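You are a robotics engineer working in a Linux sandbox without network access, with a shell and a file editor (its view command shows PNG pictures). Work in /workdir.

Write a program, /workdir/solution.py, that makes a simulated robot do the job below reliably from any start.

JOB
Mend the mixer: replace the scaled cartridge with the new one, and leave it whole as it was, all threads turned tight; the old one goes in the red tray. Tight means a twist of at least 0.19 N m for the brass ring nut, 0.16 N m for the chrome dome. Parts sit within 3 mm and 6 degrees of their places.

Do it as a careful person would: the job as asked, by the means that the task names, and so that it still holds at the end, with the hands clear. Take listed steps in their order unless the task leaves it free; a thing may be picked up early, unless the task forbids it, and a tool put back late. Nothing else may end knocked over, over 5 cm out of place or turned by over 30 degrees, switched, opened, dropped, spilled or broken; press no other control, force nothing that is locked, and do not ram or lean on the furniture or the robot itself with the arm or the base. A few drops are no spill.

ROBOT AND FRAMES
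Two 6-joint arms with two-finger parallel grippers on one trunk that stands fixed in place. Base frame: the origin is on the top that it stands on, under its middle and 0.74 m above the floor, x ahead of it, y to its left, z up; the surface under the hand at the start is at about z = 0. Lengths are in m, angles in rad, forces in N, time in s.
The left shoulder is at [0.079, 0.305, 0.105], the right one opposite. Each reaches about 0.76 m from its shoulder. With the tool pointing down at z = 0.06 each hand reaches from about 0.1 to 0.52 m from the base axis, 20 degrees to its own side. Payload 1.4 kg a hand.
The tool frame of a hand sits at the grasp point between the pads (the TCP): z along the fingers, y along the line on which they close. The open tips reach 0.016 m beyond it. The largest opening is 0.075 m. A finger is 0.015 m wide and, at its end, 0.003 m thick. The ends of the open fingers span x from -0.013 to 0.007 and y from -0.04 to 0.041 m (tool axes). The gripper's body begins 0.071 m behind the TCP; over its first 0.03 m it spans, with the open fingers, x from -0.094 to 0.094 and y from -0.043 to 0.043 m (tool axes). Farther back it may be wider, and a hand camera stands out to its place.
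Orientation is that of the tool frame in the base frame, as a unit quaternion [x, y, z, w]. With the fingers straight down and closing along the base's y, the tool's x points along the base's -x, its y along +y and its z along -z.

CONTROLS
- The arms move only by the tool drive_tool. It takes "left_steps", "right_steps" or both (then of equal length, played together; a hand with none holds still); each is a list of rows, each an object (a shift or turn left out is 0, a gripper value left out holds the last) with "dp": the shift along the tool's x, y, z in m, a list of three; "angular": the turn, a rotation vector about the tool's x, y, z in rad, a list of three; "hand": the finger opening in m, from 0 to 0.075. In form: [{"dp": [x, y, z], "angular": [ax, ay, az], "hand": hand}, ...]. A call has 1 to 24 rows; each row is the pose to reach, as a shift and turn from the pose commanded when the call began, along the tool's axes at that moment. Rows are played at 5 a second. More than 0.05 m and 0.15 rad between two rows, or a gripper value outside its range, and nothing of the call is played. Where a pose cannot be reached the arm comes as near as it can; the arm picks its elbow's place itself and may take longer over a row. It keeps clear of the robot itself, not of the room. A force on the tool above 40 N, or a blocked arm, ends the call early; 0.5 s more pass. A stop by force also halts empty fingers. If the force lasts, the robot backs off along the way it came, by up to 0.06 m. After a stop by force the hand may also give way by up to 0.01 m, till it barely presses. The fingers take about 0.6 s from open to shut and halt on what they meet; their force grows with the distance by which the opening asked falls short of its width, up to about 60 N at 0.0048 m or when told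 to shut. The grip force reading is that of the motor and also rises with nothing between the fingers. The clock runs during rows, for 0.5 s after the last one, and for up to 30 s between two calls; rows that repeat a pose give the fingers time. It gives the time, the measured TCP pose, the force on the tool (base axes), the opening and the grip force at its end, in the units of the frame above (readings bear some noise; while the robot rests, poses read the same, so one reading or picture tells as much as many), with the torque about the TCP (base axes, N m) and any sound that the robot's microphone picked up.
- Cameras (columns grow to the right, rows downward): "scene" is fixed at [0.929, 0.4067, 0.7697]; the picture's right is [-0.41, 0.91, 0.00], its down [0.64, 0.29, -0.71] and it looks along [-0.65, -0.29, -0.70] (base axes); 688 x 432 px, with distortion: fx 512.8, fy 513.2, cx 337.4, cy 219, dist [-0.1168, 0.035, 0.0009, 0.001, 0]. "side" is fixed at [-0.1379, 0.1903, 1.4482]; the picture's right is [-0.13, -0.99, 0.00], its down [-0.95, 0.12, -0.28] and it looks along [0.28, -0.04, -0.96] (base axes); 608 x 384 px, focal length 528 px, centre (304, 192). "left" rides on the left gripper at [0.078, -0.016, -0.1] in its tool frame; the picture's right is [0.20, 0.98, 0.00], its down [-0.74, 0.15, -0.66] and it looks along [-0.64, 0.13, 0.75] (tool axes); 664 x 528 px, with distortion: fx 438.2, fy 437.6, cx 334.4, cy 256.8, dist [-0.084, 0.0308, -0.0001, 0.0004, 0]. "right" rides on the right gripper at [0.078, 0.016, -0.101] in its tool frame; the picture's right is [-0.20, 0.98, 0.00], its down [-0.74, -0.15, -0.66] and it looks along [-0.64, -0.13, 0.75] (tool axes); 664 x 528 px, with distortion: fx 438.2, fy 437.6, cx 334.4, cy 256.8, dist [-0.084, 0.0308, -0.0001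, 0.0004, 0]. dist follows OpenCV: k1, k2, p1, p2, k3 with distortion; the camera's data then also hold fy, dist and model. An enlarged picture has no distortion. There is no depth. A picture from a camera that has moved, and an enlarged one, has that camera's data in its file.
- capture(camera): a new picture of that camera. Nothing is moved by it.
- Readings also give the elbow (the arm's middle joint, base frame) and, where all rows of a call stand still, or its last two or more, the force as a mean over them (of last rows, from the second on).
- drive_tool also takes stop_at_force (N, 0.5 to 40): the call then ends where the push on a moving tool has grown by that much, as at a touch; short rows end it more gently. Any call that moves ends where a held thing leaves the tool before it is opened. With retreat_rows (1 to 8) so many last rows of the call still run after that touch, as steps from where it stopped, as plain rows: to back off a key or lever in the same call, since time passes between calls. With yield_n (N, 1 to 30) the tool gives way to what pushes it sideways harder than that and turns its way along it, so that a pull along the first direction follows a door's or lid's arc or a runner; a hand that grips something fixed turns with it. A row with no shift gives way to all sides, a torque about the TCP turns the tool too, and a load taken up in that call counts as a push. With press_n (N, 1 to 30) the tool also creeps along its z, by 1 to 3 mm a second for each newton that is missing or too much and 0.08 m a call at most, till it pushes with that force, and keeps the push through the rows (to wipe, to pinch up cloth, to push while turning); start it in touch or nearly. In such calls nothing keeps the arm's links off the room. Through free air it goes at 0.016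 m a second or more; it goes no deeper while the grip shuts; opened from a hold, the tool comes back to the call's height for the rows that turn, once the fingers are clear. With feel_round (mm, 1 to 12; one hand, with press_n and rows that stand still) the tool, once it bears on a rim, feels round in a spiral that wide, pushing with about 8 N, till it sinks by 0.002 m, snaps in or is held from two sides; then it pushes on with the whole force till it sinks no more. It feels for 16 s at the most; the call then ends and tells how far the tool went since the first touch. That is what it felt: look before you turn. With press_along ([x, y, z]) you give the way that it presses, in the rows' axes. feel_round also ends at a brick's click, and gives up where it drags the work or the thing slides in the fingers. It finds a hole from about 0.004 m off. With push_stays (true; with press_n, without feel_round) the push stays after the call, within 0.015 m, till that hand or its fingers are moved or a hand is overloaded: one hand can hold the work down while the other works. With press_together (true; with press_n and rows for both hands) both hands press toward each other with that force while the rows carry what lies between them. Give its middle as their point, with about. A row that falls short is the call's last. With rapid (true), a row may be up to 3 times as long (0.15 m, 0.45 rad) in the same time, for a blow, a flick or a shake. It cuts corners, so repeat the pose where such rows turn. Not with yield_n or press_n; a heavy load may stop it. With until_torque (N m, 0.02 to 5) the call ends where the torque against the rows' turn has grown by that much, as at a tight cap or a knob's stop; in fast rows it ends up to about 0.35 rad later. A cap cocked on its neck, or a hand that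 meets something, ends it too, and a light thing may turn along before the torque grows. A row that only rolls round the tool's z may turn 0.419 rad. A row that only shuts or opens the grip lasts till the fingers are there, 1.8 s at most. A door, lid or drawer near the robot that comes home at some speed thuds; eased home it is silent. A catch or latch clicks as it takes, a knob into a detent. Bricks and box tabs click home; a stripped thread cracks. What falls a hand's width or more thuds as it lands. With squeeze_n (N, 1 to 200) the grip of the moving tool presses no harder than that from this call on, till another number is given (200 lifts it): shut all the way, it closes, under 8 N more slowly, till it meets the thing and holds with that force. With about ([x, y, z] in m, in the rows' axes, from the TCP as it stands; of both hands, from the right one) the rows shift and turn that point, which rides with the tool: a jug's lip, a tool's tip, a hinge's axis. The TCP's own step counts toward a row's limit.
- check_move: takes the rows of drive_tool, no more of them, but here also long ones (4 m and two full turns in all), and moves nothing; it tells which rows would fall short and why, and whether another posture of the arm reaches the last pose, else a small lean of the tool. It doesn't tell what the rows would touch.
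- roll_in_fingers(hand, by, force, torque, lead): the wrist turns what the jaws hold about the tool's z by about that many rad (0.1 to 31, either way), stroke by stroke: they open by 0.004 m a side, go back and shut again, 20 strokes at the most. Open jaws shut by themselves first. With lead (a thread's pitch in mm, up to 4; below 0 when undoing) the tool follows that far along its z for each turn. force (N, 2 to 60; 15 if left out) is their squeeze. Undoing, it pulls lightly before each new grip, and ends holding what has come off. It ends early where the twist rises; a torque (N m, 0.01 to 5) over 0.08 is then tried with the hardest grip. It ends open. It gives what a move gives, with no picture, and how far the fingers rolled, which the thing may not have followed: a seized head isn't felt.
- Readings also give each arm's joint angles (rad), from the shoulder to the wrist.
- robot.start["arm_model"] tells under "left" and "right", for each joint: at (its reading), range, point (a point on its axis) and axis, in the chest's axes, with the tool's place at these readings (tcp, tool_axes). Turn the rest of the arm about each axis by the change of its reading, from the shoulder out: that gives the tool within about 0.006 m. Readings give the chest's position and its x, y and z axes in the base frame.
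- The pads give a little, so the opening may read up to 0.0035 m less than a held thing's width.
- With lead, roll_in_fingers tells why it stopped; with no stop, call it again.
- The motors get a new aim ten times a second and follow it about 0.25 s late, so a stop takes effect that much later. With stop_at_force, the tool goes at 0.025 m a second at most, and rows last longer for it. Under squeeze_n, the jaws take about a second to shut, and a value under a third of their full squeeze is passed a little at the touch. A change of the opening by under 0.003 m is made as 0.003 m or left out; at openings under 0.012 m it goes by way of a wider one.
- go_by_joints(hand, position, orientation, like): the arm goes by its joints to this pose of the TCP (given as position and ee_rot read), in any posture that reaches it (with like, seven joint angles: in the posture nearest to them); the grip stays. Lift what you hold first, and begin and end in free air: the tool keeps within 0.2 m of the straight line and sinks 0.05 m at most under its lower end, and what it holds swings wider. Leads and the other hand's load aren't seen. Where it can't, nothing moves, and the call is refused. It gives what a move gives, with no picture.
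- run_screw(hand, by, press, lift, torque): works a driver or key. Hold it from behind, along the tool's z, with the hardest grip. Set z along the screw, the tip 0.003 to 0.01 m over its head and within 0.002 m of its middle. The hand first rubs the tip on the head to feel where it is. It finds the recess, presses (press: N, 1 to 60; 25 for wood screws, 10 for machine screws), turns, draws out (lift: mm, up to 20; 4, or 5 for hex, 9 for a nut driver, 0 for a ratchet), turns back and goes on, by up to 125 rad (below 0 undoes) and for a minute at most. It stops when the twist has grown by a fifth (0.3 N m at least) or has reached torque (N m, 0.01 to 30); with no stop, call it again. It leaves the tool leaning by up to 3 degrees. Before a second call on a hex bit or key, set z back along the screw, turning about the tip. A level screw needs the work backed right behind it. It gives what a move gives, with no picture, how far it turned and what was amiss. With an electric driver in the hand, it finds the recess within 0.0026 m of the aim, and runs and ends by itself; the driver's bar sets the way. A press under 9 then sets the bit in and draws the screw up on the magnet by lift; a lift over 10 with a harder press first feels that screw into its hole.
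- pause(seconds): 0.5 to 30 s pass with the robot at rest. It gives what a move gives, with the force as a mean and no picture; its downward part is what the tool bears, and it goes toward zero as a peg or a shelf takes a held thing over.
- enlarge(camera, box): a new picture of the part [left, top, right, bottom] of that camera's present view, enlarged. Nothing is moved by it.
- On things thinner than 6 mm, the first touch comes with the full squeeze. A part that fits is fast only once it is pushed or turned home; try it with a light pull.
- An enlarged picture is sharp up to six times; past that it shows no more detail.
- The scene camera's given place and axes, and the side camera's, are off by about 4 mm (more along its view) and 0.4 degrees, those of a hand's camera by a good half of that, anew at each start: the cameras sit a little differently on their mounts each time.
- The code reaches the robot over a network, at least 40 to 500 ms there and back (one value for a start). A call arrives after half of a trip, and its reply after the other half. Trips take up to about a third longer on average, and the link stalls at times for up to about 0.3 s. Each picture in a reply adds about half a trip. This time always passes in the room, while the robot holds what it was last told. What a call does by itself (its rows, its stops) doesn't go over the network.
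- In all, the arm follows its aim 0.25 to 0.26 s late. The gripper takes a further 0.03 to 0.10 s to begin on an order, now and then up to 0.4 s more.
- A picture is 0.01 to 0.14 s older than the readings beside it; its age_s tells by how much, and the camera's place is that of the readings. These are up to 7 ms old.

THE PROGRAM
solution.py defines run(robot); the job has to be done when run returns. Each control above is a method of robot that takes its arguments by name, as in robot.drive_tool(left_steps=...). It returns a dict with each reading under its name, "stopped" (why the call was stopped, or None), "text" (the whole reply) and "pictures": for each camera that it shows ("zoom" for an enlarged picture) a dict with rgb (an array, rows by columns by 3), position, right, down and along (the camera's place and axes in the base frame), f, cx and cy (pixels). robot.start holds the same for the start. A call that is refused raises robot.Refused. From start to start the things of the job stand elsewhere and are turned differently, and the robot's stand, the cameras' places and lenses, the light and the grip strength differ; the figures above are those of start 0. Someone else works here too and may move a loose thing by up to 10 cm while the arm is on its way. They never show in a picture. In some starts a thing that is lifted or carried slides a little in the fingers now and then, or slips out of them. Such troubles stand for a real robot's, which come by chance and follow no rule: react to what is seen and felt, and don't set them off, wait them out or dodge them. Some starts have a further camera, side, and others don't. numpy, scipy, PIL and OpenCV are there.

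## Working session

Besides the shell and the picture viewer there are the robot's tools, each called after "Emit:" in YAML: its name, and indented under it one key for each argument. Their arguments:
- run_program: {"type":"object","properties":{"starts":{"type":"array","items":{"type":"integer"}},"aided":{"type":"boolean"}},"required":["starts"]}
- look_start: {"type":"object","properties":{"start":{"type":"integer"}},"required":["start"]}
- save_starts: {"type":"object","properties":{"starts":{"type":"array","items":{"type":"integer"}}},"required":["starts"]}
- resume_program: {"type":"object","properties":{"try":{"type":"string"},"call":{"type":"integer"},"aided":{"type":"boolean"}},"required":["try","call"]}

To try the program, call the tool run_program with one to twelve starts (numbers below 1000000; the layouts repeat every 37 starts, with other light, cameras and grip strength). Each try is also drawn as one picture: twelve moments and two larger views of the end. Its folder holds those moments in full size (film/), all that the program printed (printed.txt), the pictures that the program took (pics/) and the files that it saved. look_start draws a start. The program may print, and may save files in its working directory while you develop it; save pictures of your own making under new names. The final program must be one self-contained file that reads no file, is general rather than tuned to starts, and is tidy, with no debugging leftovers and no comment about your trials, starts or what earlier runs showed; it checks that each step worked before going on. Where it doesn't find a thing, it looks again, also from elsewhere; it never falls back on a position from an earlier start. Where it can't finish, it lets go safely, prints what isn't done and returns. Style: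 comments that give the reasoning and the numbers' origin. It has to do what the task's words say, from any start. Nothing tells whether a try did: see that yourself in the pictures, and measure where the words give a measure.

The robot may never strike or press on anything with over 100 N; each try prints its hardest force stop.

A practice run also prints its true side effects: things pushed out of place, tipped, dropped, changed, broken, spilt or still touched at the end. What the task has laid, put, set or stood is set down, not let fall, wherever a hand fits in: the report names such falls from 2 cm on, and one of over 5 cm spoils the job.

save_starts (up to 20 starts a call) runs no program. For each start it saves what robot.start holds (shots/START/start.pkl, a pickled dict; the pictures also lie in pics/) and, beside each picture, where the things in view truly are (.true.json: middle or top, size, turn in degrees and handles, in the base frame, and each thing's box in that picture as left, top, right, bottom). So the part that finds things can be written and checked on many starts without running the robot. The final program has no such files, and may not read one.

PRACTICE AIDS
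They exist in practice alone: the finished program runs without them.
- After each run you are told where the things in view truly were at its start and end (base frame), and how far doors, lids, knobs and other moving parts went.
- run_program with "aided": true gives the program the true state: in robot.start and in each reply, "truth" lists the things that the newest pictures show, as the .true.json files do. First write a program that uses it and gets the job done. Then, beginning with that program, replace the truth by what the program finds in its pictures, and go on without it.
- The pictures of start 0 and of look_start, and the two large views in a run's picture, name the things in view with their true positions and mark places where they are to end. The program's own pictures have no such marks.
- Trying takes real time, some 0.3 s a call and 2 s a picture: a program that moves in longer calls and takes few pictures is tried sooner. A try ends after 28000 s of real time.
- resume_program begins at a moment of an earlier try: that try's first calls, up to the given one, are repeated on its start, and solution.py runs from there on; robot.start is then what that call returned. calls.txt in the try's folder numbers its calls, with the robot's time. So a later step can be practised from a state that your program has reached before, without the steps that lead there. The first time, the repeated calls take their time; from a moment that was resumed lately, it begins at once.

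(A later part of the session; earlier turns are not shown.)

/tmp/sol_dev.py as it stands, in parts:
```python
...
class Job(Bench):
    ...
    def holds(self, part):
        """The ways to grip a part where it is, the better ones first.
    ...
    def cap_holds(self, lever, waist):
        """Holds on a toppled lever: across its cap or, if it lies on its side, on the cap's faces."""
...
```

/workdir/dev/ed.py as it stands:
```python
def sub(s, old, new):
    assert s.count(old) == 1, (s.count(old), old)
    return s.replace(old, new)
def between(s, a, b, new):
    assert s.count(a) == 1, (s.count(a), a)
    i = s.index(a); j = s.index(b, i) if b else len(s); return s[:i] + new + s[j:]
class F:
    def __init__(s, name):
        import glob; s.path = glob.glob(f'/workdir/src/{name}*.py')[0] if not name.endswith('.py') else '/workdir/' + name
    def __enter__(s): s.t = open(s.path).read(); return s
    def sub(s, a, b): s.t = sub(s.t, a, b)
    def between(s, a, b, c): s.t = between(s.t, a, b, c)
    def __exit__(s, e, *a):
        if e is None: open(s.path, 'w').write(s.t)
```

```bash
cd /workdir && sed -n 1,310p src/p5*.py
```

```text
# ---------------------------------------------------------------------------- the bench

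TRUNK = np.zeros(3)
AHEAD = np.array([0.24, 0.0, 0.0])      # from the arm's foot to the middle of its working area
HOVER = 0.05                            # how far above a grip the hand stops to look
HIGH = 0.07                             # only what rests on the mixer has its middle above this
PAD = np.array([0.0, 0.0, 8 * MM])      # the point between the pads that is put on a part's axis
CIRCLE = np.radians(np.arange(0, 360, 15))
QUARTERS = CIRCLE[::6]

# How a part can rest other than upright: on its side, or upside down.  The small angles are
# those by which it tips till its flange and its body, or its cap and its handle, both bear.
TOPPLED = {
    'cartridge': [turn([0, math.pi / 2, 0])],
    'nut': [turn([0, math.pi / 2 + 0.12, 0]), turn([0, math.pi, 0])],
    'dome': [turn([0, math.pi / 2, 0]), turn([0, math.pi, 0])],
    'lever': [turn([0, math.pi + 0.06, 0]),
              *[turn([0, 0.13, 0]) @ turn([side * math.pi / 2, 0, 0]) for side in (-1, 1)]],
}

# `refine` bears out 0.45 to 0.75 of the edges of a part that is there, and 0.35 by chance.
SURE = 0.4
# `match` scores 0.45 to 0.7 on the part itself, and under 0.4 on other things.
PLAIN, LIKELY = 0.5, 0.35


def is_endwise(grip):
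    """Whether the fingers shut along the part's axis."""
    return abs(grip.R[2, 1]) > 0.7


def by_handle(grip):
    """Whether the pads are clear of the lever's cap, out on its handle."""
    return grip(PAD)[0] > 28 * MM


class Part(Thing):
    """A part of the mixer: its width where it is gripped, and how low the finger tips may go."""

    def __init__(self, name, kind, width, tips, colour=None):
        super().__init__(name, ROUND_CARTRIDGE if kind == 'cartridge' else assembly(kind))
        self.kind, self.width, self.tips, self.colour = kind, width * MM, tips * MM, colour
        self.threaded = kind in ('dome', 'nut')
        self.centre = self.shape.corners[:, 2].max() / 2 * UP
        self.heart = self.centre + [0.02 * (kind == 'lever'), 0, 0]     # the middle of its bulk
        self.reach = 0.09 if kind == 'lever' else 0.055                 # how much a search looks at
        self.keyed = True       # whether its turn about its own axis is known, or does not matter

    @property
    def upright(self):
        return self.pose.tilt < 0.6

    @property
    def middle(self):
        return self.pose(self.centre)

    def width_at(self, grip):
        """What the fingers shut on: a cartridge's body, neck or stem; a lever's cap or handle."""
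        if self.kind != 'cartridge':
            return 26 * MM if is_endwise(grip) else 20.6 * MM if by_handle(grip) else self.width
        height = grip(PAD)[2]
        return 35 * MM if height < 36 * MM else 24 * MM if height < 57 * MM else self.width

    def opening(self, grip):
        """How far the fingers open for a grip; round a lying part, no wider than needed."""
        askew = 0.2 if self.kind == 'lever' else abs(grip.R[2, 1])
        spare = 26 if self.upright else 13 + 24 * askew
        return min(OPEN, self.width_at(grip) + spare * MM)

    def attitudes(self):
        """Rotations 15 degrees apart: all there are, but the lever only pitched, not rolled askew.

        Its long handle needs finer steps, which are taken for the ways in which it rests.
        """
        if self.kind != 'lever':
            return [turn(yaw * UP) @ turn([0, tilt, 0]) for tilt in CIRCLE[:13]
                    for yaw in np.linspace(0, 2 * math.pi, max(1, round(24 * math.sin(tilt))), False)]
        pitches = np.radians([-30, -15, *range(15, 91, 15), 135, 150, 165, 195, 210, 225])
        leaning = [turn([0, pitch, 0]) for pitch in pitches]
        leaning += [turn([0, pitch, 0]) @ R for R in TOPPLED['lever'][1:] for pitch in (-0.26, 0.26)]
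        fine = np.radians(range(0, 360, 5))
        return ([turn(yaw * UP) @ R for R in leaning for yaw in CIRCLE]
                + [turn(yaw * UP) @ R for R in self.restings() for yaw in fine])

    def restings(self):
        """The rotations, yaw aside, in which it can rest on a level surface."""
        return [np.eye(3), *TOPPLED[self.kind]]

    def rested(self, R):
        """The pose so turned in which it touches the plane z = 0, its middle over the origin."""
        return Pose([*-(R @ self.centre)[:2], -(self.shape.corners @ R[2]).min()], R)

    def is_like(self, pose, other):
        """Whether two poses are so near that a fit would take both to the same one."""
        if gap(pose(self.heart), other(self.heart)) >= 12 * MM:
            return False
        if self.kind == 'lever':
            return pose.offset(other)[1] <= 0.5
        return pose.R[:, 2] @ other.R[:, 2] >= math.cos(0.4)

    def trust(self, views, pose, score):
        """A score of its edges, raised or lowered as its own colour shows there or does not."""
        inside = pose(0.75 * self.shape.probes + 0.25 * self.centre)
        ring = lathe((1.6 * np.linalg.norm(self.shape.corners - self.centre, axis=1).max(), 0))

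        def share(colour):
            """How much more of the part has this colour than of what shows round it."""
            own = np.concatenate([view.tinted(colour, inside) for view in views])
            rest = np.concatenate([view.tinted(colour, pose(self.centre) + ring @ view.camera.R.T)
                                   for view in views])
            return own.sum() / (len(own) + 1) - 2 * rest.sum() / (len(rest) + 1)

        if self.colour:
            return score + np.interp(share(self.colour), [0.1, 0.35], [-0.2, 0.1])
        # The scaled cartridge has the new one's shape, but not its blue.
        return score - 0.3 * (self.kind == 'cartridge' and share('blue') > 0.2)


def flank(view, place, side):
    """How far, in mm, the outline of the new cartridge standing there reaches to that side."""
    _, green, blue = view.tones.transpose(2, 0, 1)
    radii = np.arange(15.5, 22, 0.25)
    points = place + (radii[:, None, None] * heading(side) + np.arange(8, 33)[:, None] * UP) * MM
    # Clipped, so that the board, its wooden rim and the table all look alike behind the blue.
    blueness = np.maximum(view.sample(blue - green, view.project(points)), 0.03)
    drops = -np.gradient(blueness.mean(1))[None]
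    return best_peaks(radii, drops, (drops > 0.4 * drops.max()) * radii)[0][0]


class Bench:
    """Finds the things on the table, and keeps track of them."""

    def __init__(self, arm):
        self.arm = arm
        self.foot = arm.kin.points[0] * [1, 1, 0]
        self.mixer, self.tray = Thing('mixer', assembly('mixer')), Thing('red tray', TRAY)
        # The finger tips stay above whatever is next below each part on the mixer.
        self.lever = Part('lever', 'lever', width=44.5, tips=4.5)
        self.dome = Part('chrome dome', 'dome', width=46, tips=3.5)
        self.nut = Part('ring nut', 'nut', width=35.8, tips=8.5, colour='brass')
        self.old = Part('scaled cartridge', 'cartridge', width=9, tips=58.5)
        self.new = Part('new cartridge', 'cartridge', width=9, tips=58.5, colour='blue')
        self.mounted = [self.old, self.nut, self.dome, self.lever]
        self.held, self.grip = None, None       # the grip is the tool's pose in the part's frame
        self.lost = None                        # a part whose pose is only a guess
        self.board, self.first_sight = None, None
        self.attempt = 0                        # each new attempt at a step looks from new places

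    def things(self, *but):
        """All that is known to stand about."""
        every = self.mixer, self.tray, self.lever, self.dome, self.nut, self.old, self.new
        return [thing for thing in every if thing.pose and thing is not self.held
                and all(thing.name != other.name for other in but)]

    def load(self, tool):
        """The held part, as a list of none or one thing, when the tool has this pose."""
        return [Thing('load', self.held.shape, tool @ self.grip.inv())] if self.held else []

    def lowest(self, tool):
        """The height of the lowest point of the hand and its load."""
        hand = Thing('hand', self.arm.hand(self.arm.width), tool)
        return min(thing.heights[0] for thing in [hand, *self.load(tool)])

    def ceiling(self):
        """The height above which the hand is clear of all on the board."""
        if self.mixer.pose is None:
            return 0.22         # the mixer's 0.168, and 50 mm for an arm that is not calibrated
        if self.lost:
            return 0.205        # a dropped part may have come to rest on top of the mixer
        # A lever held askew may swing its handle lower on the way than at either end.
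        askew = self.held is self.lever and self.grip.R[2, 2] > -0.7
        return max(thing.heights[1] for thing in self.things()) + (40 if askew else 15) * MM

    def level(self, points):
        """Height of the surface under each point."""
        def within(thing, size):
            return (np.abs(thing.pose.inv()(points)[:, :2]) < np.array(size) / 2).all(1)

        return np.select([within(self.mixer, PLATE_SIZE), within(self.tray, TRAY_SIZE),
                          self.board.covers(points)], [PLATE_TOP, TRAY_FLOOR, BOARD_TOP], 0.0)

    def level_at(self, point):
        return self.level(point[None])[0]

    def seat(self, part):
        return self.mixer.pose.raised(SEATS[part.kind] * MM)

    def stack(self):
        """The mixer with all that is on it, as one shape."""
        return assembly('mixer', *[part.kind for part in self.mounted])

    def move_mixer(self, pose):
        """Take the mixer to stand upright, with its rim where this pose has it."""
        rim = SEATS['dome'] * MM * UP
        self.mixer.pose = standing(pose(rim) - rim, pose.yaw)
        for part in self.mounted:
            part.pose = self.seat(part)

    def is_on_top(self, point):
        return gap(point, self.mixer.pose.p) < 0.06 and point[2] > HIGH

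    def room_for(self, part, pose):
        """How far a part in this pose would be from all other things."""
        there = Thing(part.name, part.shape, pose)
        return min(there.distance(thing) for thing in self.things(part))

    # ------------------------------------------------------------------------ looking about

    def aloft(self, tool):
        """A pose above this one, not too near the arm's foot, from which the hand can swing."""
        arm = self.arm
        tool = tool.shifted(max(0.0, 0.18 - gap(tool.p, self.foot)) * heading(arm.bearing(tool.p)))
        # A hand that leans far over cannot rise as it is: it comes round to an easier slant.
        for share in (0, 0.25, 0.5, 1):
            pose = tool.toward(pointing_down(tool.p, arm.bearing(tool.p), 0.4), share)
            for _ in range(3):
                pose = arm.leaned(pose.raised(max(0.0, self.ceiling() - self.lowest(pose))))
            if arm.room(pose) > arm.SPARE - 0.01:
                break
        return pose

    def rise(self):
        """Take the hand aloft; from close by the foot, first straight up and only then outward."""
        arm = self.arm
        if gap(arm.pose.p, self.foot) < 0.18 and self.lowest(arm.pose) < HOVER / 2:
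            arm.move(arm.pose.raised(HOVER))
        if self.lowest(arm.pose) < self.ceiling() - 5 * MM:
            arm.move(self.aloft(arm.pose))

    def outlooks(self, middle, reach, points, seed):
        """Postures aloft from which to look toward a place, and which of the points each shows.

        The hand stays within 0.3 m of its foot, for tall things may stand behind the board.
        """
        arm, floor, seed = self.arm, self.ceiling() + 10 * MM, seed + 10 * self.attempt
        spread = math.atan2(reach, gap(middle, self.foot))
        bearings = arm.bearing(middle) + np.array([-spread, 0, spread])

        def allowed(tool):
            return (0.14 < gap(tool.p, self.foot) < 0.3 and gap(tool.p, TRUNK) > 0.16
                    and floor < self.lowest(tool) < floor + 0.03 + reach / 2)

        choice = np.concatenate([postures(arm, bearing, 900, seed) for bearing in bearings])
        choice, shown = foresee(arm, choice, points, allowed)
        # Few postures show a place near the foot, so more are tried round the best ones.
        best = np.repeat(choice[np.argsort(-shown.sum(1))[:16]], 100, 0)
        more = foresee(arm, np.random.default_rng(seed).normal(best, 0.2), points, allowed)
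        return np.r_[choice, more[0]], np.r_[shown, more[1]]

    def look_over(self, middle, reach, count, seed=0):
        """Pictures that between them cover a patch of the table.  The hand must be aloft."""
        cells = np.array([cell for cell in middle * [1, 1, 0] + level_shifts(reach, reach / 7)
                          if gap(cell, middle) < reach and gap(cell, self.foot) > 0.07
                          and cell[0] > self.foot[0]])
        chosen = covering(*self.outlooks(middle, reach, cells, seed), count)
        return [self.look_from(q) for q in tour(self.arm.q, chosen)]

    def look_round(self, point, radius, seed):
        """Enlarged pictures of a place, from three unlike sides.  The hand must be aloft."""
        marks = point + 0.6 * radius * np.array([heading(yaw) for yaw in CIRCLE[::3]])
        choice, shown = self.outlooks(point, 0.1, marks, seed)
        if len(choice) == 0:
            return []
        eyes = np.array([(self.arm.pose_at(q) @ self.arm.mount).p for q in choice])
        if point[2] < HIGH:
            stack = Thing('stack', self.stack(), self.mixer.pose)
            shown &= ~np.array([stack.hides(eye, marks) for eye in eyes])
        # The twenty postures that show the most of it, and all that are as good.
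        good = shown.sum(1) >= max(1, np.sort(shown.sum(1))[-20:][0])
        chosen = spread_out(choice[good], unit(eyes[good] - point), 3)
        return [self.look_from(q, point, radius) for q in tour(self.arm.q, chosen)]

    def look_from(self, q, at=None, radius=0.0):
        """A picture from a posture, or from as near to it as the controller lets the arm come."""
        try:
            self.arm.swing(q)
        except Mishap:
            if self.arm.stopped != OUT_OF_REACH:
                raise
        return self.arm.look(at, radius)

    # ------------------------------------------------------------------------ the survey

    def survey(self):
        """Calibrate camera and arm, and find the board, the mixer, the tray and the new cartridge.

        Before the calibration the board's edges may show 150 pixels off, so the fits begin with
        that reach.  After each of them the board is found anew: a rough fit may have taken the
        tray's side for the board's end, and the better map then tells.
        """
        arm = self.arm
        arm.errors, self.lost = np.zeros_like(arm.errors), None
        for thing in self.things():
            thing.pose = None
        # Up a little before the wrist starts to lean, as the fingers may be just beside the mixer.
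        arm.move(arm.pose.raised(15 * MM))
        arm.move(arm.pose.raised(0.25 - arm.pose.p[2]))
        views = self.look_for_board()
        calibrate(arm, views, [self.board], (150, 150, 80, 40, 20, 8))
        self.find_board(views)
        calibrate(arm, views, [self.board], (40, 20, 8))
        views += self.look_at_plate(self.find_plate(views))
        calibrate(arm, views, [self.board], (100, 50, 20))
        self.find_board(views)
        calibrate(arm, views, [self.board], (30, 16, 8))
        self.find_mixer(views)
        self.calibrate_on_plate(views)
        self.find_tray(views)
```

```bash
cd /workdir && sed -n 310,604p src/p5*.py
```

```text
        self.find_tray(views)
        # Edges that were there from the first count against a find; green that has gone, for it.
        plan = self.chart(views)
        self.first_sight = 1.5 * plan.busy(0.06) - 0.25 * plan.share('green')
        self.new.pose, self.lost = next(self.sightings(self.new, views), None), None
        if self.new.pose is None:
            raise Mishap('the new cartridge is not to be seen')

    def look_for_board(self):
        """Look the table over, ever more widely, till the board shows; returns the pictures.

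        With the mixer and the tray on it, the board scores 0.65 when all of it is in view.
        """
        views, middle = [], self.foot + AHEAD
        for seed in range(3):
            views += self.look_over(middle, 0.3 + 0.05 * seed, 4, seed)
            fit_mount(self.arm, views)
            score = self.find_board(views)
            if score > 0.5:
                break
            if score > 0.15:
                middle = self.board.pose.p
        if score < 0.3:
            raise GiveUp('the green board is not to be seen')
        return views

    def look_at_plate(self, plate):
        """Twelve pictures of the mixer, from postures that differ enough to tell the joints apart."""
        arm = self.arm
        marks = plate(np.r_[box((-0.08, 0.08), (-0.06, 0.06), (PLATE_TOP,)), [0.163 * UP]])

        def allowed(tool):
            return (0.215 < tool.p[2] < 0.3
                    and 0.14 < gap(tool.p, self.foot) < gap(plate.p, self.foot) + 0.03)

        choice = postures(arm, arm.bearing(plate.p), 7000, self.attempt)
        choice, shown = foresee(arm, choice, marks, allowed, 12)
        choice = choice[shown.sum(1) >= 4]
        # The pitch has the narrowest range and the roll the widest, so they are weighted to suit.
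        chosen = spread_out(choice, choice * [1, 1, 1, 2, 1, 0.4], 12)
        return [self.look_from(q) for q in tour(arm.q, chosen)]

    def calibrate_on_plate(self, views):
        """The fine calibration, with the mixer's plate as a second landmark."""
        pose = standing(self.mixer.pose.p * [1, 1, 0], self.mixer.pose.yaw)
        plate = Landmark(PLATE_SIZE, PLATE_TOP, False, pose)
        # What stands on the plate hides some of its edges, and the plate some of the board's.
        bulk = Shape(*SOLIDS['mixer'][1:], box((-78, 78), (-58, 58), (10, 16)))
        others = [Thing('bulk', bulk, pose), *self.mounted]
        if calibrate(self.arm, views, [self.board, plate], (14, 8, 4, 3, 2.5), others) < 0.5:
            raise Mishap('the arm cannot be calibrated, as the pictures do not agree')
        self.move_mixer(plate.pose)

    def find_board(self, views):
        """The board is the rectangle that covers all the green; returns how much of it is green."""
        plan = Plan(views, self.foot + AHEAD, 0.6, BOARD_TOP)
        pose, score = plan.rectangle(1.2 * plan.share('green') - 0.2, BOARD_SIZE)
        self.board = Landmark(BOARD_SIZE, BOARD_TOP, True, pose)
        return score

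    def find_plate(self, views):
        """The mixer's base plate shows as a gap in the board's green."""
        plan = Plan(views, self.board.pose.p, 0.35, BOARD_TOP)
        bare = np.clip(1 - 3 * plan.share('green') - 3 * plan.share('red'), -1, 1)
        pose, score = plan.rectangle(bare * self.board.covers(plan.cells, -5 * MM), PLATE_SIZE)
        if score < 0.3:
            raise Mishap('the mixer is not to be seen on the board')
        return pose

    def find_mixer(self, views):
        """The plate gives the mixer's place, and the spout which way it faces."""
        plate, views = self.find_plate(views), views[-6:]
        poses = [plate.turned(yaw * UP) for yaw in np.radians([-3, 0, 3, 177, 180, 183])]
        pose = scan(views, self.stack(), poses, level_shifts(18 * MM, 3 * MM), 3 * MM)[0]
        self.move_mixer(refine(views, self.stack(), pose, level_freedom(5 * MM, 1 * MM, 0.05))[0])

    def find_tray(self, views):
        """The tray is a rectangle of red; if only some of it shows, the hand looks there again."""
        for seed in range(3):
            plan = Plan(views, self.board.pose.p, 0.5, TRAY_RIM)
            pose, score = plan.rectangle(2 * plan.share('red') - 1, TRAY_SIZE)
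            if score > 0.75:
                self.tray.pose = pose
                return
            middle, reach = (pose.p, 0.12) if score > 0.2 else (self.board.pose.p, 0.4)
            views = self.look_over(middle, reach, 4, seed)
        raise Mishap('the red tray is not to be seen')

    # ------------------------------------------------------------------------ searching

    def chart(self, views):
        """A plan of the table, at the height of a lying part's middle."""
        return Plan(views, self.board.pose.p, 0.46, 12 * MM, self.level)

    def places(self, part, views, near):
        """Where something has come since the survey, or the part's colour shows; likeliest first."""
        plan = self.chart(views)
        plan.seen &= [self.shown(view, plan.cells, part) for view in views]
        evidence = plan.busy(0) - 0.25 * plan.share('green') - self.first_sight - 0.1
        if part.colour:
            evidence += 0.6 * plan.specks(part.colour) - 0.1
        # Large patches near where it was lost come first; only those in the arm's reach count.
        blobs = [(math.sqrt(weight) / (0.1 + gap(point, near)), point)
                 for weight, point in plan.blobs(np.where(plan.seen.any(0), evidence, -0.1))
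                 if weight > 0.3 and 0.08 < gap(point, self.foot) < 0.5 and gap(point, TRUNK) > 0.08]
        return [point + part.centre / 4 for _, point in sorted(blobs, key=lambda blob: -blob[0])]

    def half_on(self, part):
        """The pose of a part that is half way onto the mixer."""
        return self.mixer.pose.raised((RESTS[part.kind] + CATCHES[part.kind]) / 2 * MM)

    def is_borne(self, part, pose):
        """Whether a part in this pose would be caught on the mixer's top, or touch something."""
        if np.all(np.abs(pose(part.centre) - self.half_on(part)(part.centre)) < [0.01, 0.01, 0.025]):
            return pose.tilt < 0.9
        points = pose(part.shape.probes)
        above = np.min(points[:, 2] - self.level(points))
        return abs(min(above, self.room_for(part, pose))) < 10 * MM

    def guesses(self, part, views, place):
        """Up to eight unlike poses about that place, in which the part roughly fits the pictures."""
        poses, rise = [Pose(place - R @ part.heart, R) for R in part.attitudes()], 24 * MM
        if place[2] < HIGH:
            floor, rise = self.level_at(place), 12 * MM
            poses = [pose.raised(floor - pose(part.shape.corners)[:, 2].min()) for pose in poses]
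        kept = []
        for pose in sweep(views, part.shape, poses, place, part.reach / 2, rise):
            if not any(part.is_like(pose, other) for other in kept) and self.is_borne(part, pose):
                kept.append(pose)
                if len(kept) == 8:
                    break
        return kept

    def sharpened(self, lever, views, pose):
        """A guess at the lever's pose, bettered by a finer sweep: its handle's tip is far out."""
        heart, across = pose(lever.heart), unit(np.cross(UP, pose.R[:, 0]))
        poses = [pose.turned(yaw * UP + pitch * across, heart)
                 for yaw in (0, -0.09, 0.09) for pitch in (0, -0.09, 0.09)]
        return sweep(views, lever.shape, poses, heart, 8 * MM, 4 * MM, 2 * MM)[0]

    def recognise(self, part, views, place):
        """How well the part fits the pictures about that place, and in which pose it does so."""
        others, guesses = self.things(part), self.guesses(part, views, place)
        if part is self.lever:
            guesses = [self.sharpened(part, views, pose) for pose in guesses]
        if self.is_on_top(place):
            # The sweep takes the whole outline to show, which it does not in or on the mixer.
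            heights = np.arange(RESTS[part.kind], CATCHES[part.kind] + 2, 2) * MM
            poses, shifts = [self.mixer.pose.raised(z) for z in heights], level_shifts(4 * MM, 2 * MM)
            guesses.append(scan(views, part.shape, poses, shifts, 2 * MM, others)[0])
        fits = [match(views, part.shape, pose, others) for pose in guesses]
        return max([(part.trust(views, pose, score), pose) for pose, score in fits],
                   key=lambda fit: fit[0], default=(0.0, None))

    def sightings(self, part, views=None):
        """Poses at which a part may be: where it was, then what searches near and far bring up.

        The near search covers the 0.1 m by which a part may be moved or roll, and the part itself.
        """
        if part.pose and part is not self.lost:
            yield part.pose
        self.lost, near = part, part.middle if part.pose else self.board.pose.p
        for seed, (middle, reach) in enumerate([(near, 0.18), (self.board.pose.p, 0.4)] * 2):
            self.rise()
            self.arm.fingers(OPEN)
            if seed or not views:
                views = self.look_over(middle, reach, round(2 + 12 * reach), seed)
            places, best = self.places(part, views, near)[:2 + seed], (0.0, None)
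            if part.pose:
                # The plan shows nothing of what has come to rest on the mixer's top or its spout.
                rank = 1 if self.is_on_top(near) else len(places)
                places[rank:rank] = self.half_on(part)(part.heart), self.mixer.pose([0.065, 0, 0.095])
            for place in places:
                if close := self.look_round(place, part.reach, seed):
                    best = max(best, self.recognise(part, close, place), key=lambda fit: fit[0])
                if best[0] > PLAIN:
                    break
            if best[0] > LIKELY:
                part.keyed = part is not self.new
                yield self.settled(part, best[1])

    def settled(self, part, pose):
        """A measured pose, put right where it is near one in which the part rests on the surface."""
        for R in part.restings():
            up = R[2]
            if part is not self.lever:
                # A round part rests so however it is turned about its own axis.
                roll = math.atan2(pose.R[2, 1], pose.R[2, 0])
                up = turn(roll * UP) @ [math.hypot(*up[:2]), 0, up[2]]
            level = pose.turned(np.cross(pose.R @ up, UP), pose(part.heart))
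            points = level(part.shape.probes)
            height = np.min(points[:, 2] - self.level(points))
            if (pose.R @ up)[2] > math.cos(0.12) and abs(height) < 10 * MM:
                return level.raised(-height)
        return pose

    # ------------------------------------------------------------------------ looking closely

    def rests(self, part):
        """Whether a part lies on the surface, in one of the ways in which it can rest by itself."""
        if abs(part.heights[0] - self.level_at(part.middle)) >= 6 * MM:
            return False
        if part is self.lever:
            return any(R[2] @ part.pose.R[2] > math.cos(0.1) for R in part.restings())
        return any(abs(math.acos(R[2, 2]) - part.pose.tilt) < 0.1 for R in part.restings())

    def measure(self, part, view):
        """Update a loose part's pose from a close picture; False if it is not there.

        The scan reaches 9 mm, which is what the fingers' opening leaves to spare on each side.
        """
        others, pose = self.things(part), part.pose
        freedom = level_freedom(3 * MM, 0.7 * MM, 0.06)
        if self.rests(part):
            pose = pose.raised(self.level_at(part.middle) - part.heights[0])
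        else:
            freedom[3:5, 3:5] = 0.05 * np.eye(2)
        turns = [-0.12, -0.06, 0, 0.06, 0.12]
        if abs(pose.R[2, 2]) > 0.9 and part is not self.lever:
            turns, freedom[5] = [0], 0.0        # it looks the same however it is turned
        poses = [pose.turned(yaw * UP, part.middle) for yaw in turns]
        # A lying part is seen at a low angle, where an error in height would put it far off.
        sight = view.camera.p - part.middle
        shifts = np.concatenate([level_shifts(9 * MM, 1.5 * MM) + z * MM * sight / sight[2]
                                 for z in ([0] if part.upright else [0, -2, 2, 4])])
        pose = scan([view], part.shape, poses, shifts, 1.5 * MM, others)[0]
        pose, share = refine([view], part.shape, pose, freedom, others)
        if part.trust([view], pose, share) <= SURE:
            return False
        part.pose = pose
        return True

    def measure_mixer(self, view):
        """Update the mixer's pose from a close picture; False if it is not there.

        What is left of the arm's errors is nearly the same here as where the hand is to work.
        """
        others, stack = self.load(view.tool) + self.things(self.mixer, *self.mounted), self.stack()
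        pose = standing(self.mixer.pose.p * [1, 1, 0], self.mixer.pose.yaw)
        pose = scan([view], stack, [pose], level_shifts(6 * MM, 1.5 * MM), 1.5 * MM, others)[0]
        pose, share = refine([view], stack, pose, level_freedom(3 * MM, 1 * MM, 0.01), others)
        if share > 0.3:
            self.move_mixer(pose)
        return share > 0.3

    def measure_held(self, view):
        """Update the grip; False if the part does not show in the fingers.

        Between flat pads a part can only slide in their plane, or spin.  The grip as it was taken
        is trusted, unless one in which the part has slid fits clearly better.
        """
        shape, guess = self.held.shape, view.tool @ self.grip.inv()
        (x, y, z), pad, still = view.tool.R.T, view.tool(PAD), np.zeros(3)
        freedom = np.array([2 * MM * np.r_[x, still],
                            0.4 * MM * np.r_[y, still],
                            1.5 * MM * np.r_[z, still],
                            0.015 * np.r_[np.cross(y, guess.p - pad), y],
                            0.03 * (self.held is self.lever) * np.r_[still, guess.R[:, 2]]])
        pose, share = refine([view], shape, guess, freedom)
        poses = [guess.turned(pitch * y, pad) for pitch in np.arange(-0.48, 0.5, 0.06)]
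        shifts = level_shifts(12 * MM, 1.5 * MM) @ np.array([x, z, y])
        slid = scan([view], shape, poses, shifts, 1.5 * MM)[0]
        slid, slid_share = refine([view], shape, slid, 2 * freedom)
        self.grip = (slid if slid_share > share + 0.06 else pose).inv() @ view.tool
        return max(share, slid_share) > 0.3

    def measure_stem(self, part, view):
        """Find an upright cartridge's turn, up to a quarter, from its square stem."""
        yaws = part.pose.yaw + np.radians(np.arange(-44, 46, 2))
        poses, shifts = [standing(part.pose.p, yaw) for yaw in yaws], level_shifts(2 * MM, 0.5 * MM)
        stem = scan([view], Shape(STEM), poses, shifts, 0.5 * MM, self.things(part))[0]
        part.pose = standing(part.pose.p, stem.yaw)

    def shown(self, view, points, *but):
        """Which points the picture shows, past the hand, its load and the things about."""
        shown = view.sees(points, 3, 4 * MM)
        for thing in self.load(view.tool) + self.things(*but):
            shown &= ~thing.hides(view.camera.p, points, 5 * MM)
        return shown

    def is_clear(self, view, spot):
        """Whether the picture shows nothing but the board round a spot, as far as it shows it."""
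        cells = spot + level_shifts(25 * MM, 5 * MM)
        cells = cells[self.shown(view, cells)]
        return view.sample(view.colours['green'], view.project(cells)).sum() >= 0.9 * len(cells)

    def tray_stayed(self, view):
        """Whether the picture shows red where the tray should be, and none just round it."""
        local = level_shifts(0.12, 4 * MM) + BOARD_TOP * UP
        cells, eye = self.tray.pose(local), self.tray.pose.inv()(view.camera.p)
        inner, edge, outer = (TRAY_HULL.hides(eye, local, grown * MM) for grown in (-6, 6, 25))
        shown = self.shown(view, cells, self.tray)
        red = view.sample(view.colours['red'], view.project(cells)) > 0
        return all(right[shown & zone].sum() > 0.92 * (shown & zone).sum()
                   for right, zone in ((red, inner), (~red, outer & ~edge)))
```

```bash
cd /workdir && cp -r src old/src_050 && cd dev && cat > e100.py <<'EOF'
from ed import F
with F('p6') as f:
    f.sub("""        if part is self.lever:
            return self.cap_holds(part, waist)""", """        if part.kind == 'lever':
            return self.cap_holds(part, waist)""")
    f.sub("""        if part is self.lever:
            return (tool for tool in self.holds(part) if slant""", """        if part.kind == 'lever':
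            return (tool for tool in self.holds(part) if slant""")
EOF
python e100.py; cat d64.py; cat ../build.py; cat ../dev_tail.py
```

```text
from ev import *
r='049_start204'
job,V,e=event(r,41,'before'); arm=job.arm; L=job.lever
job.is_allowed=lambda t: True
print('pose',L.pose.p,L.pose.R, 'mixer',job.mixer.pose.p)
for t in job.holds(L):
    g=L.pose.inv()@t
    print(g.R[:,2], round(slant(g),2), round(job.access(t,L),2), arm.joints_for(t))
print('---- as held')
job,V,e=event(r,42,'after'); arm=job.arm; L=job.lever; print(e['name'])
job.is_allowed=lambda t: True
pose=job.parking([]); print(pose.p,pose.R)
there=copy.copy(L); there.pose=pose
print([ (round(slant(pose.inv()@t),2), round(job.access(t,there),2)) for t in job.useful_holds(there)])
"""build.py [final | RUN CHECKNAME]"""
import os, sys, glob, pickle, base64, zlib
src = ''.join(open(f).read() for f in sorted(glob.glob('/workdir/src/p*.py')))
if sys.argv[1:] != ['final']:
    tail = open('/workdir/dev_tail.py').read()
    if os.environ.get('DROPS'): tail = tail.replace('DROPS = lambda rng: {}', 'DROPS = lambda rng: ' + os.environ['DROPS'])
    if os.environ.get('STOP'): tail = tail.replace('STOP = 99', 'STOP = ' + os.environ['STOP'])
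    if len(sys.argv) > 2:
        D = pickle.load(open(f'/workdir/runs/{sys.argv[1]}/log.pkl', 'rb')); n, S = D['checks'][sys.argv[2]]
        tail = tail.replace('CHECK = None', 'CHECK = ' + repr(base64.b64encode(zlib.compress(pickle.dumps(S))).decode())); print('resume at call', n)
    src += tail
compile(src, 'solution.py', 'exec'); open('/workdir/solution.py', 'w').write(src)


# ======== development harness
import sys, pickle, time, base64, zlib, traceback
np.set_printoptions(precision=1, suppress=True, linewidth=220)
VIEWS, EVENTS, CHECKS, NOTES, JOB = [], [], {}, [], None
NAMES = dict(lever='tap lever', dome='chrome dome', nut='nut', old='scaled', new='new cartridge', mixer='basin mixer', tray='red tray')
def say(*a):
    NOTES.append(f'[{P.n:3d}] ' + ' '.join(str(x) for x in a))
class Proxy:
    def __init__(s, robot):
        s.robot, s.start, s.Refused, s.n, s.truth, s.last, s.was = robot, robot.start, robot.Refused, 0, {}, None, None
    def __getattr__(s, name):
        def call(**kw):
            r = getattr(s.robot, name)(**kw); s.n += 1; s.last = r
            s.now = {}
            for t in r.get('truth') or []:
                for k, v in NAMES.items():
                    if v in t['name'] and 'leaflet' not in t['name'] and 'centre' in t:
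                        o = s.truth.get(k); s.truth[k] = s.now[k] = t; d = o and np.array(t['centre']) - o['centre']
                        if o and JOB and np.linalg.norm(d) > 0.012 and getattr(JOB, k) is not JOB.held and getattr(JOB, k) not in JOB.mounted and k != s.was: say('  MOVED', k, d * 1e3, tell(k), 'hand', JOB.arm.pose.p * 1e3)
            s.was = JOB and key_of(JOB, JOB.held)
            odd = [l for l in r.get('text', '').split('\n') if l.startswith(('heard', 'stop', 'left hand')) and not l.startswith('stops so')]
            if odd or r.get('stopped'): say('   !', *[o[:110] for o in odd or [r.get('stopped')]])
            return r
        return call
def plain(p): return None if p is None else (p.p.copy(), p.R.copy())
def unplain(p): return None if p is None else Pose(*p)
KEYS = 'lever dome nut old new mixer tray'.split()
def key_of(job, t): return t and next((k for k in KEYS if getattr(job, k) is t), None)
_F = [None]
def FIRST(job):
    if _F[0] is None and job.first_sight is not None: _F[0] = np.round(job.first_sight * 100).astype(np.int16)
    return _F[0]
def state(job):
    a = job.arm
    return dict(errors=a.errors.copy(), mount=plain(a.mount), given=plain(a.given_mount), white=a.white, aim=plain(a.aim), poses={k: plain(getattr(job, k).pose) for k in KEYS},
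                mounted=[key_of(job, t) for t in job.mounted], held=key_of(job, job.held), lost=job.lost and key_of(job, job.lost), grip=plain(job.grip), board=plain(job.board.pose) if job.board else None,
                keyed={k: getattr(job, k).keyed for k in KEYS[:5]}, held_width=job.held_width, done=[0] * (8 - len(job.steps)), first=FIRST(job), q=a.q, width=a.width)
def restore(job, S):
    a = job.arm
    a.errors, a.mount, a.given_mount, a.white, a.aim = S['errors'].copy(), unplain(S['mount']), unplain(S['given']), S['white'], unplain(S['aim'])
    for k in KEYS: getattr(job, k).pose = unplain(S['poses'][k])
    for k, v in S['keyed'].items(): getattr(job, k).keyed = v
    job.mounted = [getattr(job, k) for k in S['mounted']]; job.held = S['held'] and getattr(job, S['held']); job.grip = unplain(S['grip']); job.lost = S.get('lost') and getattr(job, S['lost'])
    job.board = S['board'] and Landmark(BOARD_SIZE, BOARD_TOP, True, unplain(S['board'])); job.held_width = S['held_width']; job.steps = job.steps[len(S['done']):]
    a.q, a.width = S['q'], S['width']; job.first_sight = None if S.get('first') is None else S['first'] / 100
def true_axis(k, T=None):
    t = (T or P.truth).get(k)
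    if not t: return None
    c = np.array(t['centre']); c[2] = t['foot_top_z'][0]
    if k in ('lever', 'mixer'): c = c - (0.036 if k == 'lever' else 0.018) * heading(math.radians(t['yaw']))
    return c, t['yaw'], t['tilt']
def tell(k):
    a, m = true_axis(k), true_axis('mixer')
    if not a or not m: return '-'
    return f"true {k}{'' if k in P.now else '(old)'} d={(a[0] - m[0] * [1, 1, 0]) * 1e3} yaw={wrap(a[1] - m[1], 360):.0f} tilt={a[2]}"
def mine(job, k, pose=None):
    t = getattr(job, k); pose = pose or (job.arm.pose @ job.grip.inv() if t is job.held else t.pose)
    if pose is None or job.mixer.pose is None: return '-'
    m = true_axis('mixer'); rot = turn((math.radians(m[1]) - job.mixer.pose.yaw) * UP) if m else np.eye(3)
    return f"mine d={rot @ (pose.p - job.mixer.pose.p * [1, 1, 0]) * 1e3} yaw={math.degrees(wrap(pose.yaw - job.mixer.pose.yaw)):.0f} tilt={math.degrees(pose.tilt):.0f}"
SHARES = []
def hook(cls, name, before=None, after=None):
    old = getattr(cls, name)
    def new(self, *a, **kw):
        token = before(self, *a, **kw) if before else None
        r = old(self, *a, **kw)
        if after: after(self, r, token, *a, **kw)
        return r
    setattr(cls, name, new)
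def install():
    global refine
    old_refine = refine
    def logged_refine(*a, **kw):
        r = old_refine(*a, **kw); SHARES.append(round(float(r[1]), 2)); return r
    refine = logged_refine
    def after_look(arm, view, *a, **kw):
        pic = next(iter(P.last['pictures'].values())); pic = {k: v for k, v in pic.items() if k != 'rgb'}
        pic['png'] = cv2.imencode('.png', np.ascontiguousarray(view.rgb))[1].tobytes()
        view.index = len(VIEWS); VIEWS.append(dict(pic=pic, q=arm.q, width=arm.width, truth=P.last.get('truth'), call=P.n, tag=''))
    hook(Arm, 'look', after=after_look)
    def logger(name):
        def before(job, *a, **kw):
            SHARES.clear(); return state(job), time.process_time()
        def after(job, r, token, *a, **kw):
            views = [v for x in a for v in (x if isinstance(x, list) else [x]) if isinstance(v, View)]
            k = next((key_of(job, x) for x in a if isinstance(x, Thing)), None) or (key_of(job, job.held) if name == 'measure_held' else None)
            EVENTS.append(dict(name=name, part=k, before=token[0], after=state(job), views=[v.index for v in views], tools=[plain(v.tool) for v in views], result=(r[0], plain(r[1])) if name == 'recognise' else r, truth=dict(P.now), call=P.n,
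                               args=[x for x in a if isinstance(x, (float, str, np.ndarray))]))
            if name == 'measure_mixer':
                d = job.mixer.pose.p - token[0]['poses']['mixer'][0]; more = f'moved {d * 1e3} z={job.mixer.pose.p[2] * 1e3:.1f}'
            elif name == 'recognise':
                more = (mine(job, k, r[1]) if r[1] else '') + ' | ' + tell(k); r = float(r[0]); SHARES.clear()
            elif name == 'places':
                more = ' ; '.join(mine(job, k, Pose(p)).split(' yaw')[0][5:] for p in r[:3]) + ' | ' + tell(k); r = len(r)
            else: more = f'{mine(job, k)} | {tell(k)}' if k else ''
            say(f'  e{len(EVENTS) - 1} {name}', k or '', f'v{views[-1].index}' if views else '', np.round(r, 2) if isinstance(r, float) else r, SHARES, more)
        return before, after
    for name in LOGGED: hook(Job, name, *logger(name))
    def before_press(arm, goal, *a, **kw):
        k = key_of(JOB, JOB.held)
        return f'{mine(JOB, k)} | {tell(k)}' if k else ''
    def after_press(arm, r, token, *a, **kw):
        k = key_of(JOB, JOB.held)
        say(f'  press from {token} -> short {r * 1e3:.1f} lag {(arm.pose.p[2] - arm.goal.p[2]) * 1e3:.1f} F={P.last.get('left_ft_force', [0] * 3)[2]} w={arm.width * 1e3:.1f}', tell(k) if k else '')
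    hook(Arm, 'press', before_press, after_press)
    hook(Job, 'close_on', after=lambda job, r, t, part, *a: say(f'  closed w={job.arm.width * 1e3:.1f}', tell(key_of(job, part))))
    hook(Job, 'twist', after=lambda job, r, t, part, *a: say(f'  twist {r:.2f}', tell(key_of(job, part))))
    hook(Job, 'pick', lambda job, part, tool: say('  pick', key_of(job, part), 'pad', (part.pose.inv() @ tool)(PAD) * 1e3, 'z', (part.pose.inv() @ tool).R[:, 2] * 10, f'access {job.access(tool, part):.2f}'))
    hook(Job, 'read_key', after=lambda job, r, t, part: say('  key', r, mine(job, 'new'), tell('new')))
    hook(Job, 'drag_upright', lambda job: say(f'  drag slant {slant(job.grip):.2f}', job.grip.R[1, 1] > 0), lambda job, r, t: say('  dragged', r, mine(job, 'lever'), tell('lever')))
    hook(Job, 'comes_free', after=lambda job, r, t: say('  free', r))
    def before_step(job, step, part=None):
        if part is None: return
        if 8 - len(job.steps) >= STOP: raise GiveUp('stop')
        CHECKS[f'{step.__name__}_{key_of(job, part)}'] = (P.n, state(job)); say('==', step.__name__, part.name, f't={P.last.get("t") if P.last else 0} cpu={time.process_time():.0f}')
    hook(Job, 'persist', before_step)
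    hook(Job, 'recover', lambda job: say('  RECOVER', LAST[-1:], f'w={job.arm.width * 1e3:.1f} z={job.arm.pose.p[2] * 1e3:.0f}', tell(key_of(job, job.held))))
    def mishap_init(e, text): LAST.append(text); e.args = (text,)
    Mishap.__init__ = mishap_init
    global print
    def print(*a):
        e = sys.exc_info()[1]
        if e is not None and not isinstance(e, (Mishap, GiveUp)): say('EXC', traceback.format_exc()[-1500:]); sys.stdout.write('EXC ')
        sys.stdout.write(' '.join(map(str, a)) + '\n')
    global flank
    old_flank = flank
    def flank(*a):
        r = old_flank(*a); say(f'  flank {r:.1f}'); return r
    rng = np.random.default_rng(int(abs(P.start['left_position'][0] * 1e4 + P.start['left_position'][1] * 1e7)))
    plan = DROPS(rng); say('drops', plan)
    def after_arrived(arm, r, token, *a):
        job = JOB
        if not job or not job.held or not job.holding(): return
        k = key_of(job, job.held); key = ('fit_' if len(job.steps) < 5 else 'remove_') + k
        if plan.get(key) == 0 and arm.pose.p[2] > job.taken_at + 0.02:
            del plan[key]; say('  DROP', key, mine(job, k))
            arm.take(P.drive_tool(left_steps=[{'hand': arm.width + 0.005}] * 3 + [{'hand': 0.0}] * 4)); arm.aim = arm.read
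            raise Mishap('injected drop')
    def before_play(arm, joints, **kw):
        job = JOB
        if not job or not job.held or not job.holding() or sys._getframe(3).f_code.co_name != 'swing': return
        k = key_of(job, job.held); key = ('fit_' if len(job.steps) < 5 else 'remove_') + k
        if plan.get(key) and len(joints) > 4:
            n = int(plan.pop(key) * (min(len(joints), 20) - 3)); say('  DROP', key, n, len(joints))
            rows = arm.rows([arm.kin.forward(q)[0] for q in joints[:n + 4]]); rows[n]['hand'] = arm.width + 0.005
            arm.take(P.drive_tool(left_steps=rows + [dict(rows[-1], hand=0.0)] * 4)); arm.aim = arm.read
            raise Mishap('injected drop')
    hook(Arm, 'play', before_play)
    hook(Arm, 'arrived', after=after_arrived)
    hook(Job, 'take', after=lambda job, *a: setattr(job, 'taken_at', job.arm.pose.p[2]))
    old_init = Job.__init__
    def init(job, *a):
        global JOB
        old_init(job, *a); JOB = job
        if CHECK: job.survey = lambda: None; restore(job, pickle.loads(zlib.decompress(base64.b64decode(CHECK))))
    Job.__init__ = init
LOGGED = ['measure', 'measure_held', 'measure_mixer', 'recognise', 'places', 'is_clear', 'tray_stayed']
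LAST = []
STOP = 99
DROPS = lambda rng: {}
CHECK = None
real_run = run
def run(robot):
    global P
    if 'left' not in robot.start['pictures']: robot.start['pictures'].update(robot.capture(camera='left')['pictures'])
    P = Proxy(robot); P.now = {}; install(); t0 = time.time()
    try:
        real_run(P)
    except BaseException as e:
        say('EXC', traceback.format_exc()[-1500:]); print('EXC', repr(e), NOTES[-2][:150] if len(NOTES) > 1 else '')
    finally:
        S = dict(robot.start); S['pictures'] = {k: v for k, v in S['pictures'].items() if k == 'left'}
        pickle.dump(dict(start=S, log=VIEWS, events=EVENTS, checks=CHECKS), open('log.pkl', 'wb'))
        open('notes.txt', 'w').write('\n'.join(NOTES) + '\n')
        print(f'calls {P.n} views {len(VIEWS)} real {time.time() - t0:.0f} cpu {time.process_time():.0f}')
```

```bash
cd /workdir && cat dev/ev.py; cat dev/sum.py; cat dev/show.sh; python dev/sum.py 049
```

```text
"""replay logged events offline"""
from data import *
import shapes
G={'__name__':'sol'}
src=''.join(open(f).read() for f in sorted(glob.glob('/workdir/src/p*.py')))+open('/workdir/dev_tail.py').read()
open('/tmp/sol_dev.py','w').write(src); exec(compile(src,'/tmp/sol_dev.py','exec'),G)
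globals().update({k:v for k,v in G.items() if k not in('__name__','load','run')})
np.set_printoptions(precision=2, suppress=True, linewidth=200)
_C={}
def log(run):
    if run not in _C:
        if len(_C)>3: _C.clear()
        _C[run]=load(run)
    return _C[run]
def job_at(run,S):
    D=log(run); job=Job(Arm(Stub(D['start']),'left')); restore(job,S); return job
def event(run,i,when='before'):
    D=log(run); e=D['events'][i]; job=job_at(run,e[when]); V=[]
    for k,t in zip(e['views'],e['tools']):
        v=view_of(G,job.arm,D['log'][k]); v.tool=unplain(t); V.append(v)
    job.arm.q,job.arm.width=e[when]['q'],e[when]['width']
    return job,V,e
def events(run,name,part=None):
    return [i for i,e in enumerate(log(run)['events']) if e['name']==name and (part is None or e['part']==part)]
def over(v,items,size=450): return shapes.overlay(G,v,items,size=size)
"""one line of near-failure signs per start"""
import sys,glob,re,collections
for d in sorted(glob.glob(f'/workdir/runs/{sys.argv[1]}_start*')):
    try: L=open(d+'/notes.txt').read().split('\n')
    except OSError: print(d,'no notes'); continue
    picks=collections.Counter(m.group(1) for l in L if (m:=re.search(r' pick (\w+) pad',l)))
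    first=next((int(l[1:4]) for l in L if '== remove lever' in l),-1)
    tries=sum(1 for l in L if (m:=re.search(r'press from mine d=\[ *(\S+) +(\S+) +(\S+?) *\].*short (\S+)',l)) and abs(float(m.group(1)))<7 and abs(float(m.group(2)))<7)
    low=[(m.group(1),m.group(2),m.group(3)) for l in L if (m:=re.search(r'e\d+ (measure\w*) (\w*) ?v\d+ (False)',l))]
    sc=[float(m.group(1)) for l in L if (m:=re.search(r'e\d+ measure \w+ v\d+ True \[(\S+?)\]',l))]
    rec=[l.split('RECOVER')[1].split(']')[0][3:].replace('a move ended early: stopped in ','').replace('(left hand): the held thing left the tool; the commanded pose is now the measured one','slip')[:50] for l in L if 'RECOVER' in l]
    tw=[m.group(1) for l in L if (m:=re.search(r'twist (\S+)',l))]
    print(d[-8:].split('start')[-1],'survey',first,'picks',' '.join(f'{k}{v}' for k,v in picks.items()),'| presses',tries,'short',sum('fall short' in l for l in L),'exc',sum('EXC' in l for l in L),'minscore',min(sc,default=0),'recog',sum(' recognise ' in l for l in L),'tw',*tw,'| false',*[a[7:]+':'+b for a,b,c in low],'| moved',*[l.split()[3 if l[1]==' ' else 2] for l in L if 'MOVED' in l],'| rec',*rec)
#!/bin/bash
# show.sh RUN from to
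awk -v a=${2:-0} -v b=${3:-9999} '{n=$0; sub(/^\[ */,"",n); n=n+0; if($0 !~ /^\[/ || (n>=a && n<=b)) print}' /workdir/runs/$1/notes.txt | grep -v "measure_held.* True\|twist\|free True\|is_clear.* True\|flank\|measure_mixer.* True\|would fall short\|torque grew" | sed 's/true [a-z]* d=/T/g; s/mine d=/M/g; s/a move ended early: stopped in//; s/(left hand): the held thing left the tool; the commanded pose is now the measured one/slip/; s/  */ /g; s/yaw=/y/g; s/tilt=/t/g' | cut -c1-${4:-170}
195 survey 50 picks lever2 nut7 new1 dome1 | presses 6 short 0 exc 0 minscore 0.41 recog 7 tw 0.48 0.38 | false | moved nut nut | rec row 6 slip' injected drop' injected drop' row 4 slip'
196 survey 41 picks lever2 new3 nut1 dome1 | presses 6 short 0 exc 0 minscore 0.36 recog 3 tw 0.61 0.48 | false | moved | rec injected drop' injected drop'
197 survey 42 picks nut1 new2 | presses 0 short 0 exc 0 minscore 0.42 recog 25 tw | false | moved | rec injected drop' row 4 slip' injected drop' injected drop'
198 survey 50 picks dome3 new2 nut1 lever1 | presses 4 short 0 exc 0 minscore 0.41 recog 11 tw 0.37 0.39 | false | moved | rec injected drop' row 5 slip' the fingers missed the ring nut' injected drop' injected drop'
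199 survey 43 picks lever5 new2 nut1 dome1 | presses 6 short 0 exc 0 minscore 0.35 recog 4 tw 0.39 0.35 | false :lever | moved | rec injected drop' injected drop'
200 survey 42 picks nut1 | presses 0 short 0 exc 0 minscore 0.33 recog 5 tw | false | moved nut nut | rec injected drop' the ring nut is caught on its thread' the fingers missed the ring nut' the fingers missed the ring nut' the fingers missed the ring nut' the fingers missed the ring nut' the fingers missed the ring nut' the fingers missed the ring nut' the fingers missed the ring nut' the fingers missed the ring nut' the fingers missed the ring nut' the fingers missed the ring nut'
201 survey 43 picks nut2 new8 dome1 lever1 | presses 6 short 3 exc 0 minscore 0.43 recog 4 tw 0.38 0.34 | false | moved | rec injected drop' injected drop'
202 survey 51 picks lever2 new1 nut2 dome2 | presses 6 short 0 exc 0 minscore 0.38 recog 6 tw 0.37 0.36 | false :nut | moved nut | rec injected drop' injected drop'
203 survey 51 picks lever2 new5 nut3 dome1 | presses 6 short 1 exc 0 minscore 0.44 recog 5 tw 0.37 0.35 | false :nut | moved nut | rec injected drop' a move ended early: out of reach' injected drop'
204 survey 43 picks lever11 new2 nut1 dome1 | presses 4 short 0 exc 0 minscore 0.43 recog 3 tw 0.37 0.50 | false | moved | rec injected drop' injected drop' injected drop'
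205 survey 42 picks nut2 new2 dome1 lever2 | presses 6 short 0 exc 0 minscore 0.41 recog 4 tw 0.45 0.58 | false :lever | moved lever | rec injected drop' injected drop'
206 survey 43 picks old1 | presses 0 short 0 exc 0 minscore 0 recog 23 tw | false :old | moved | rec injected drop' injected drop'
```

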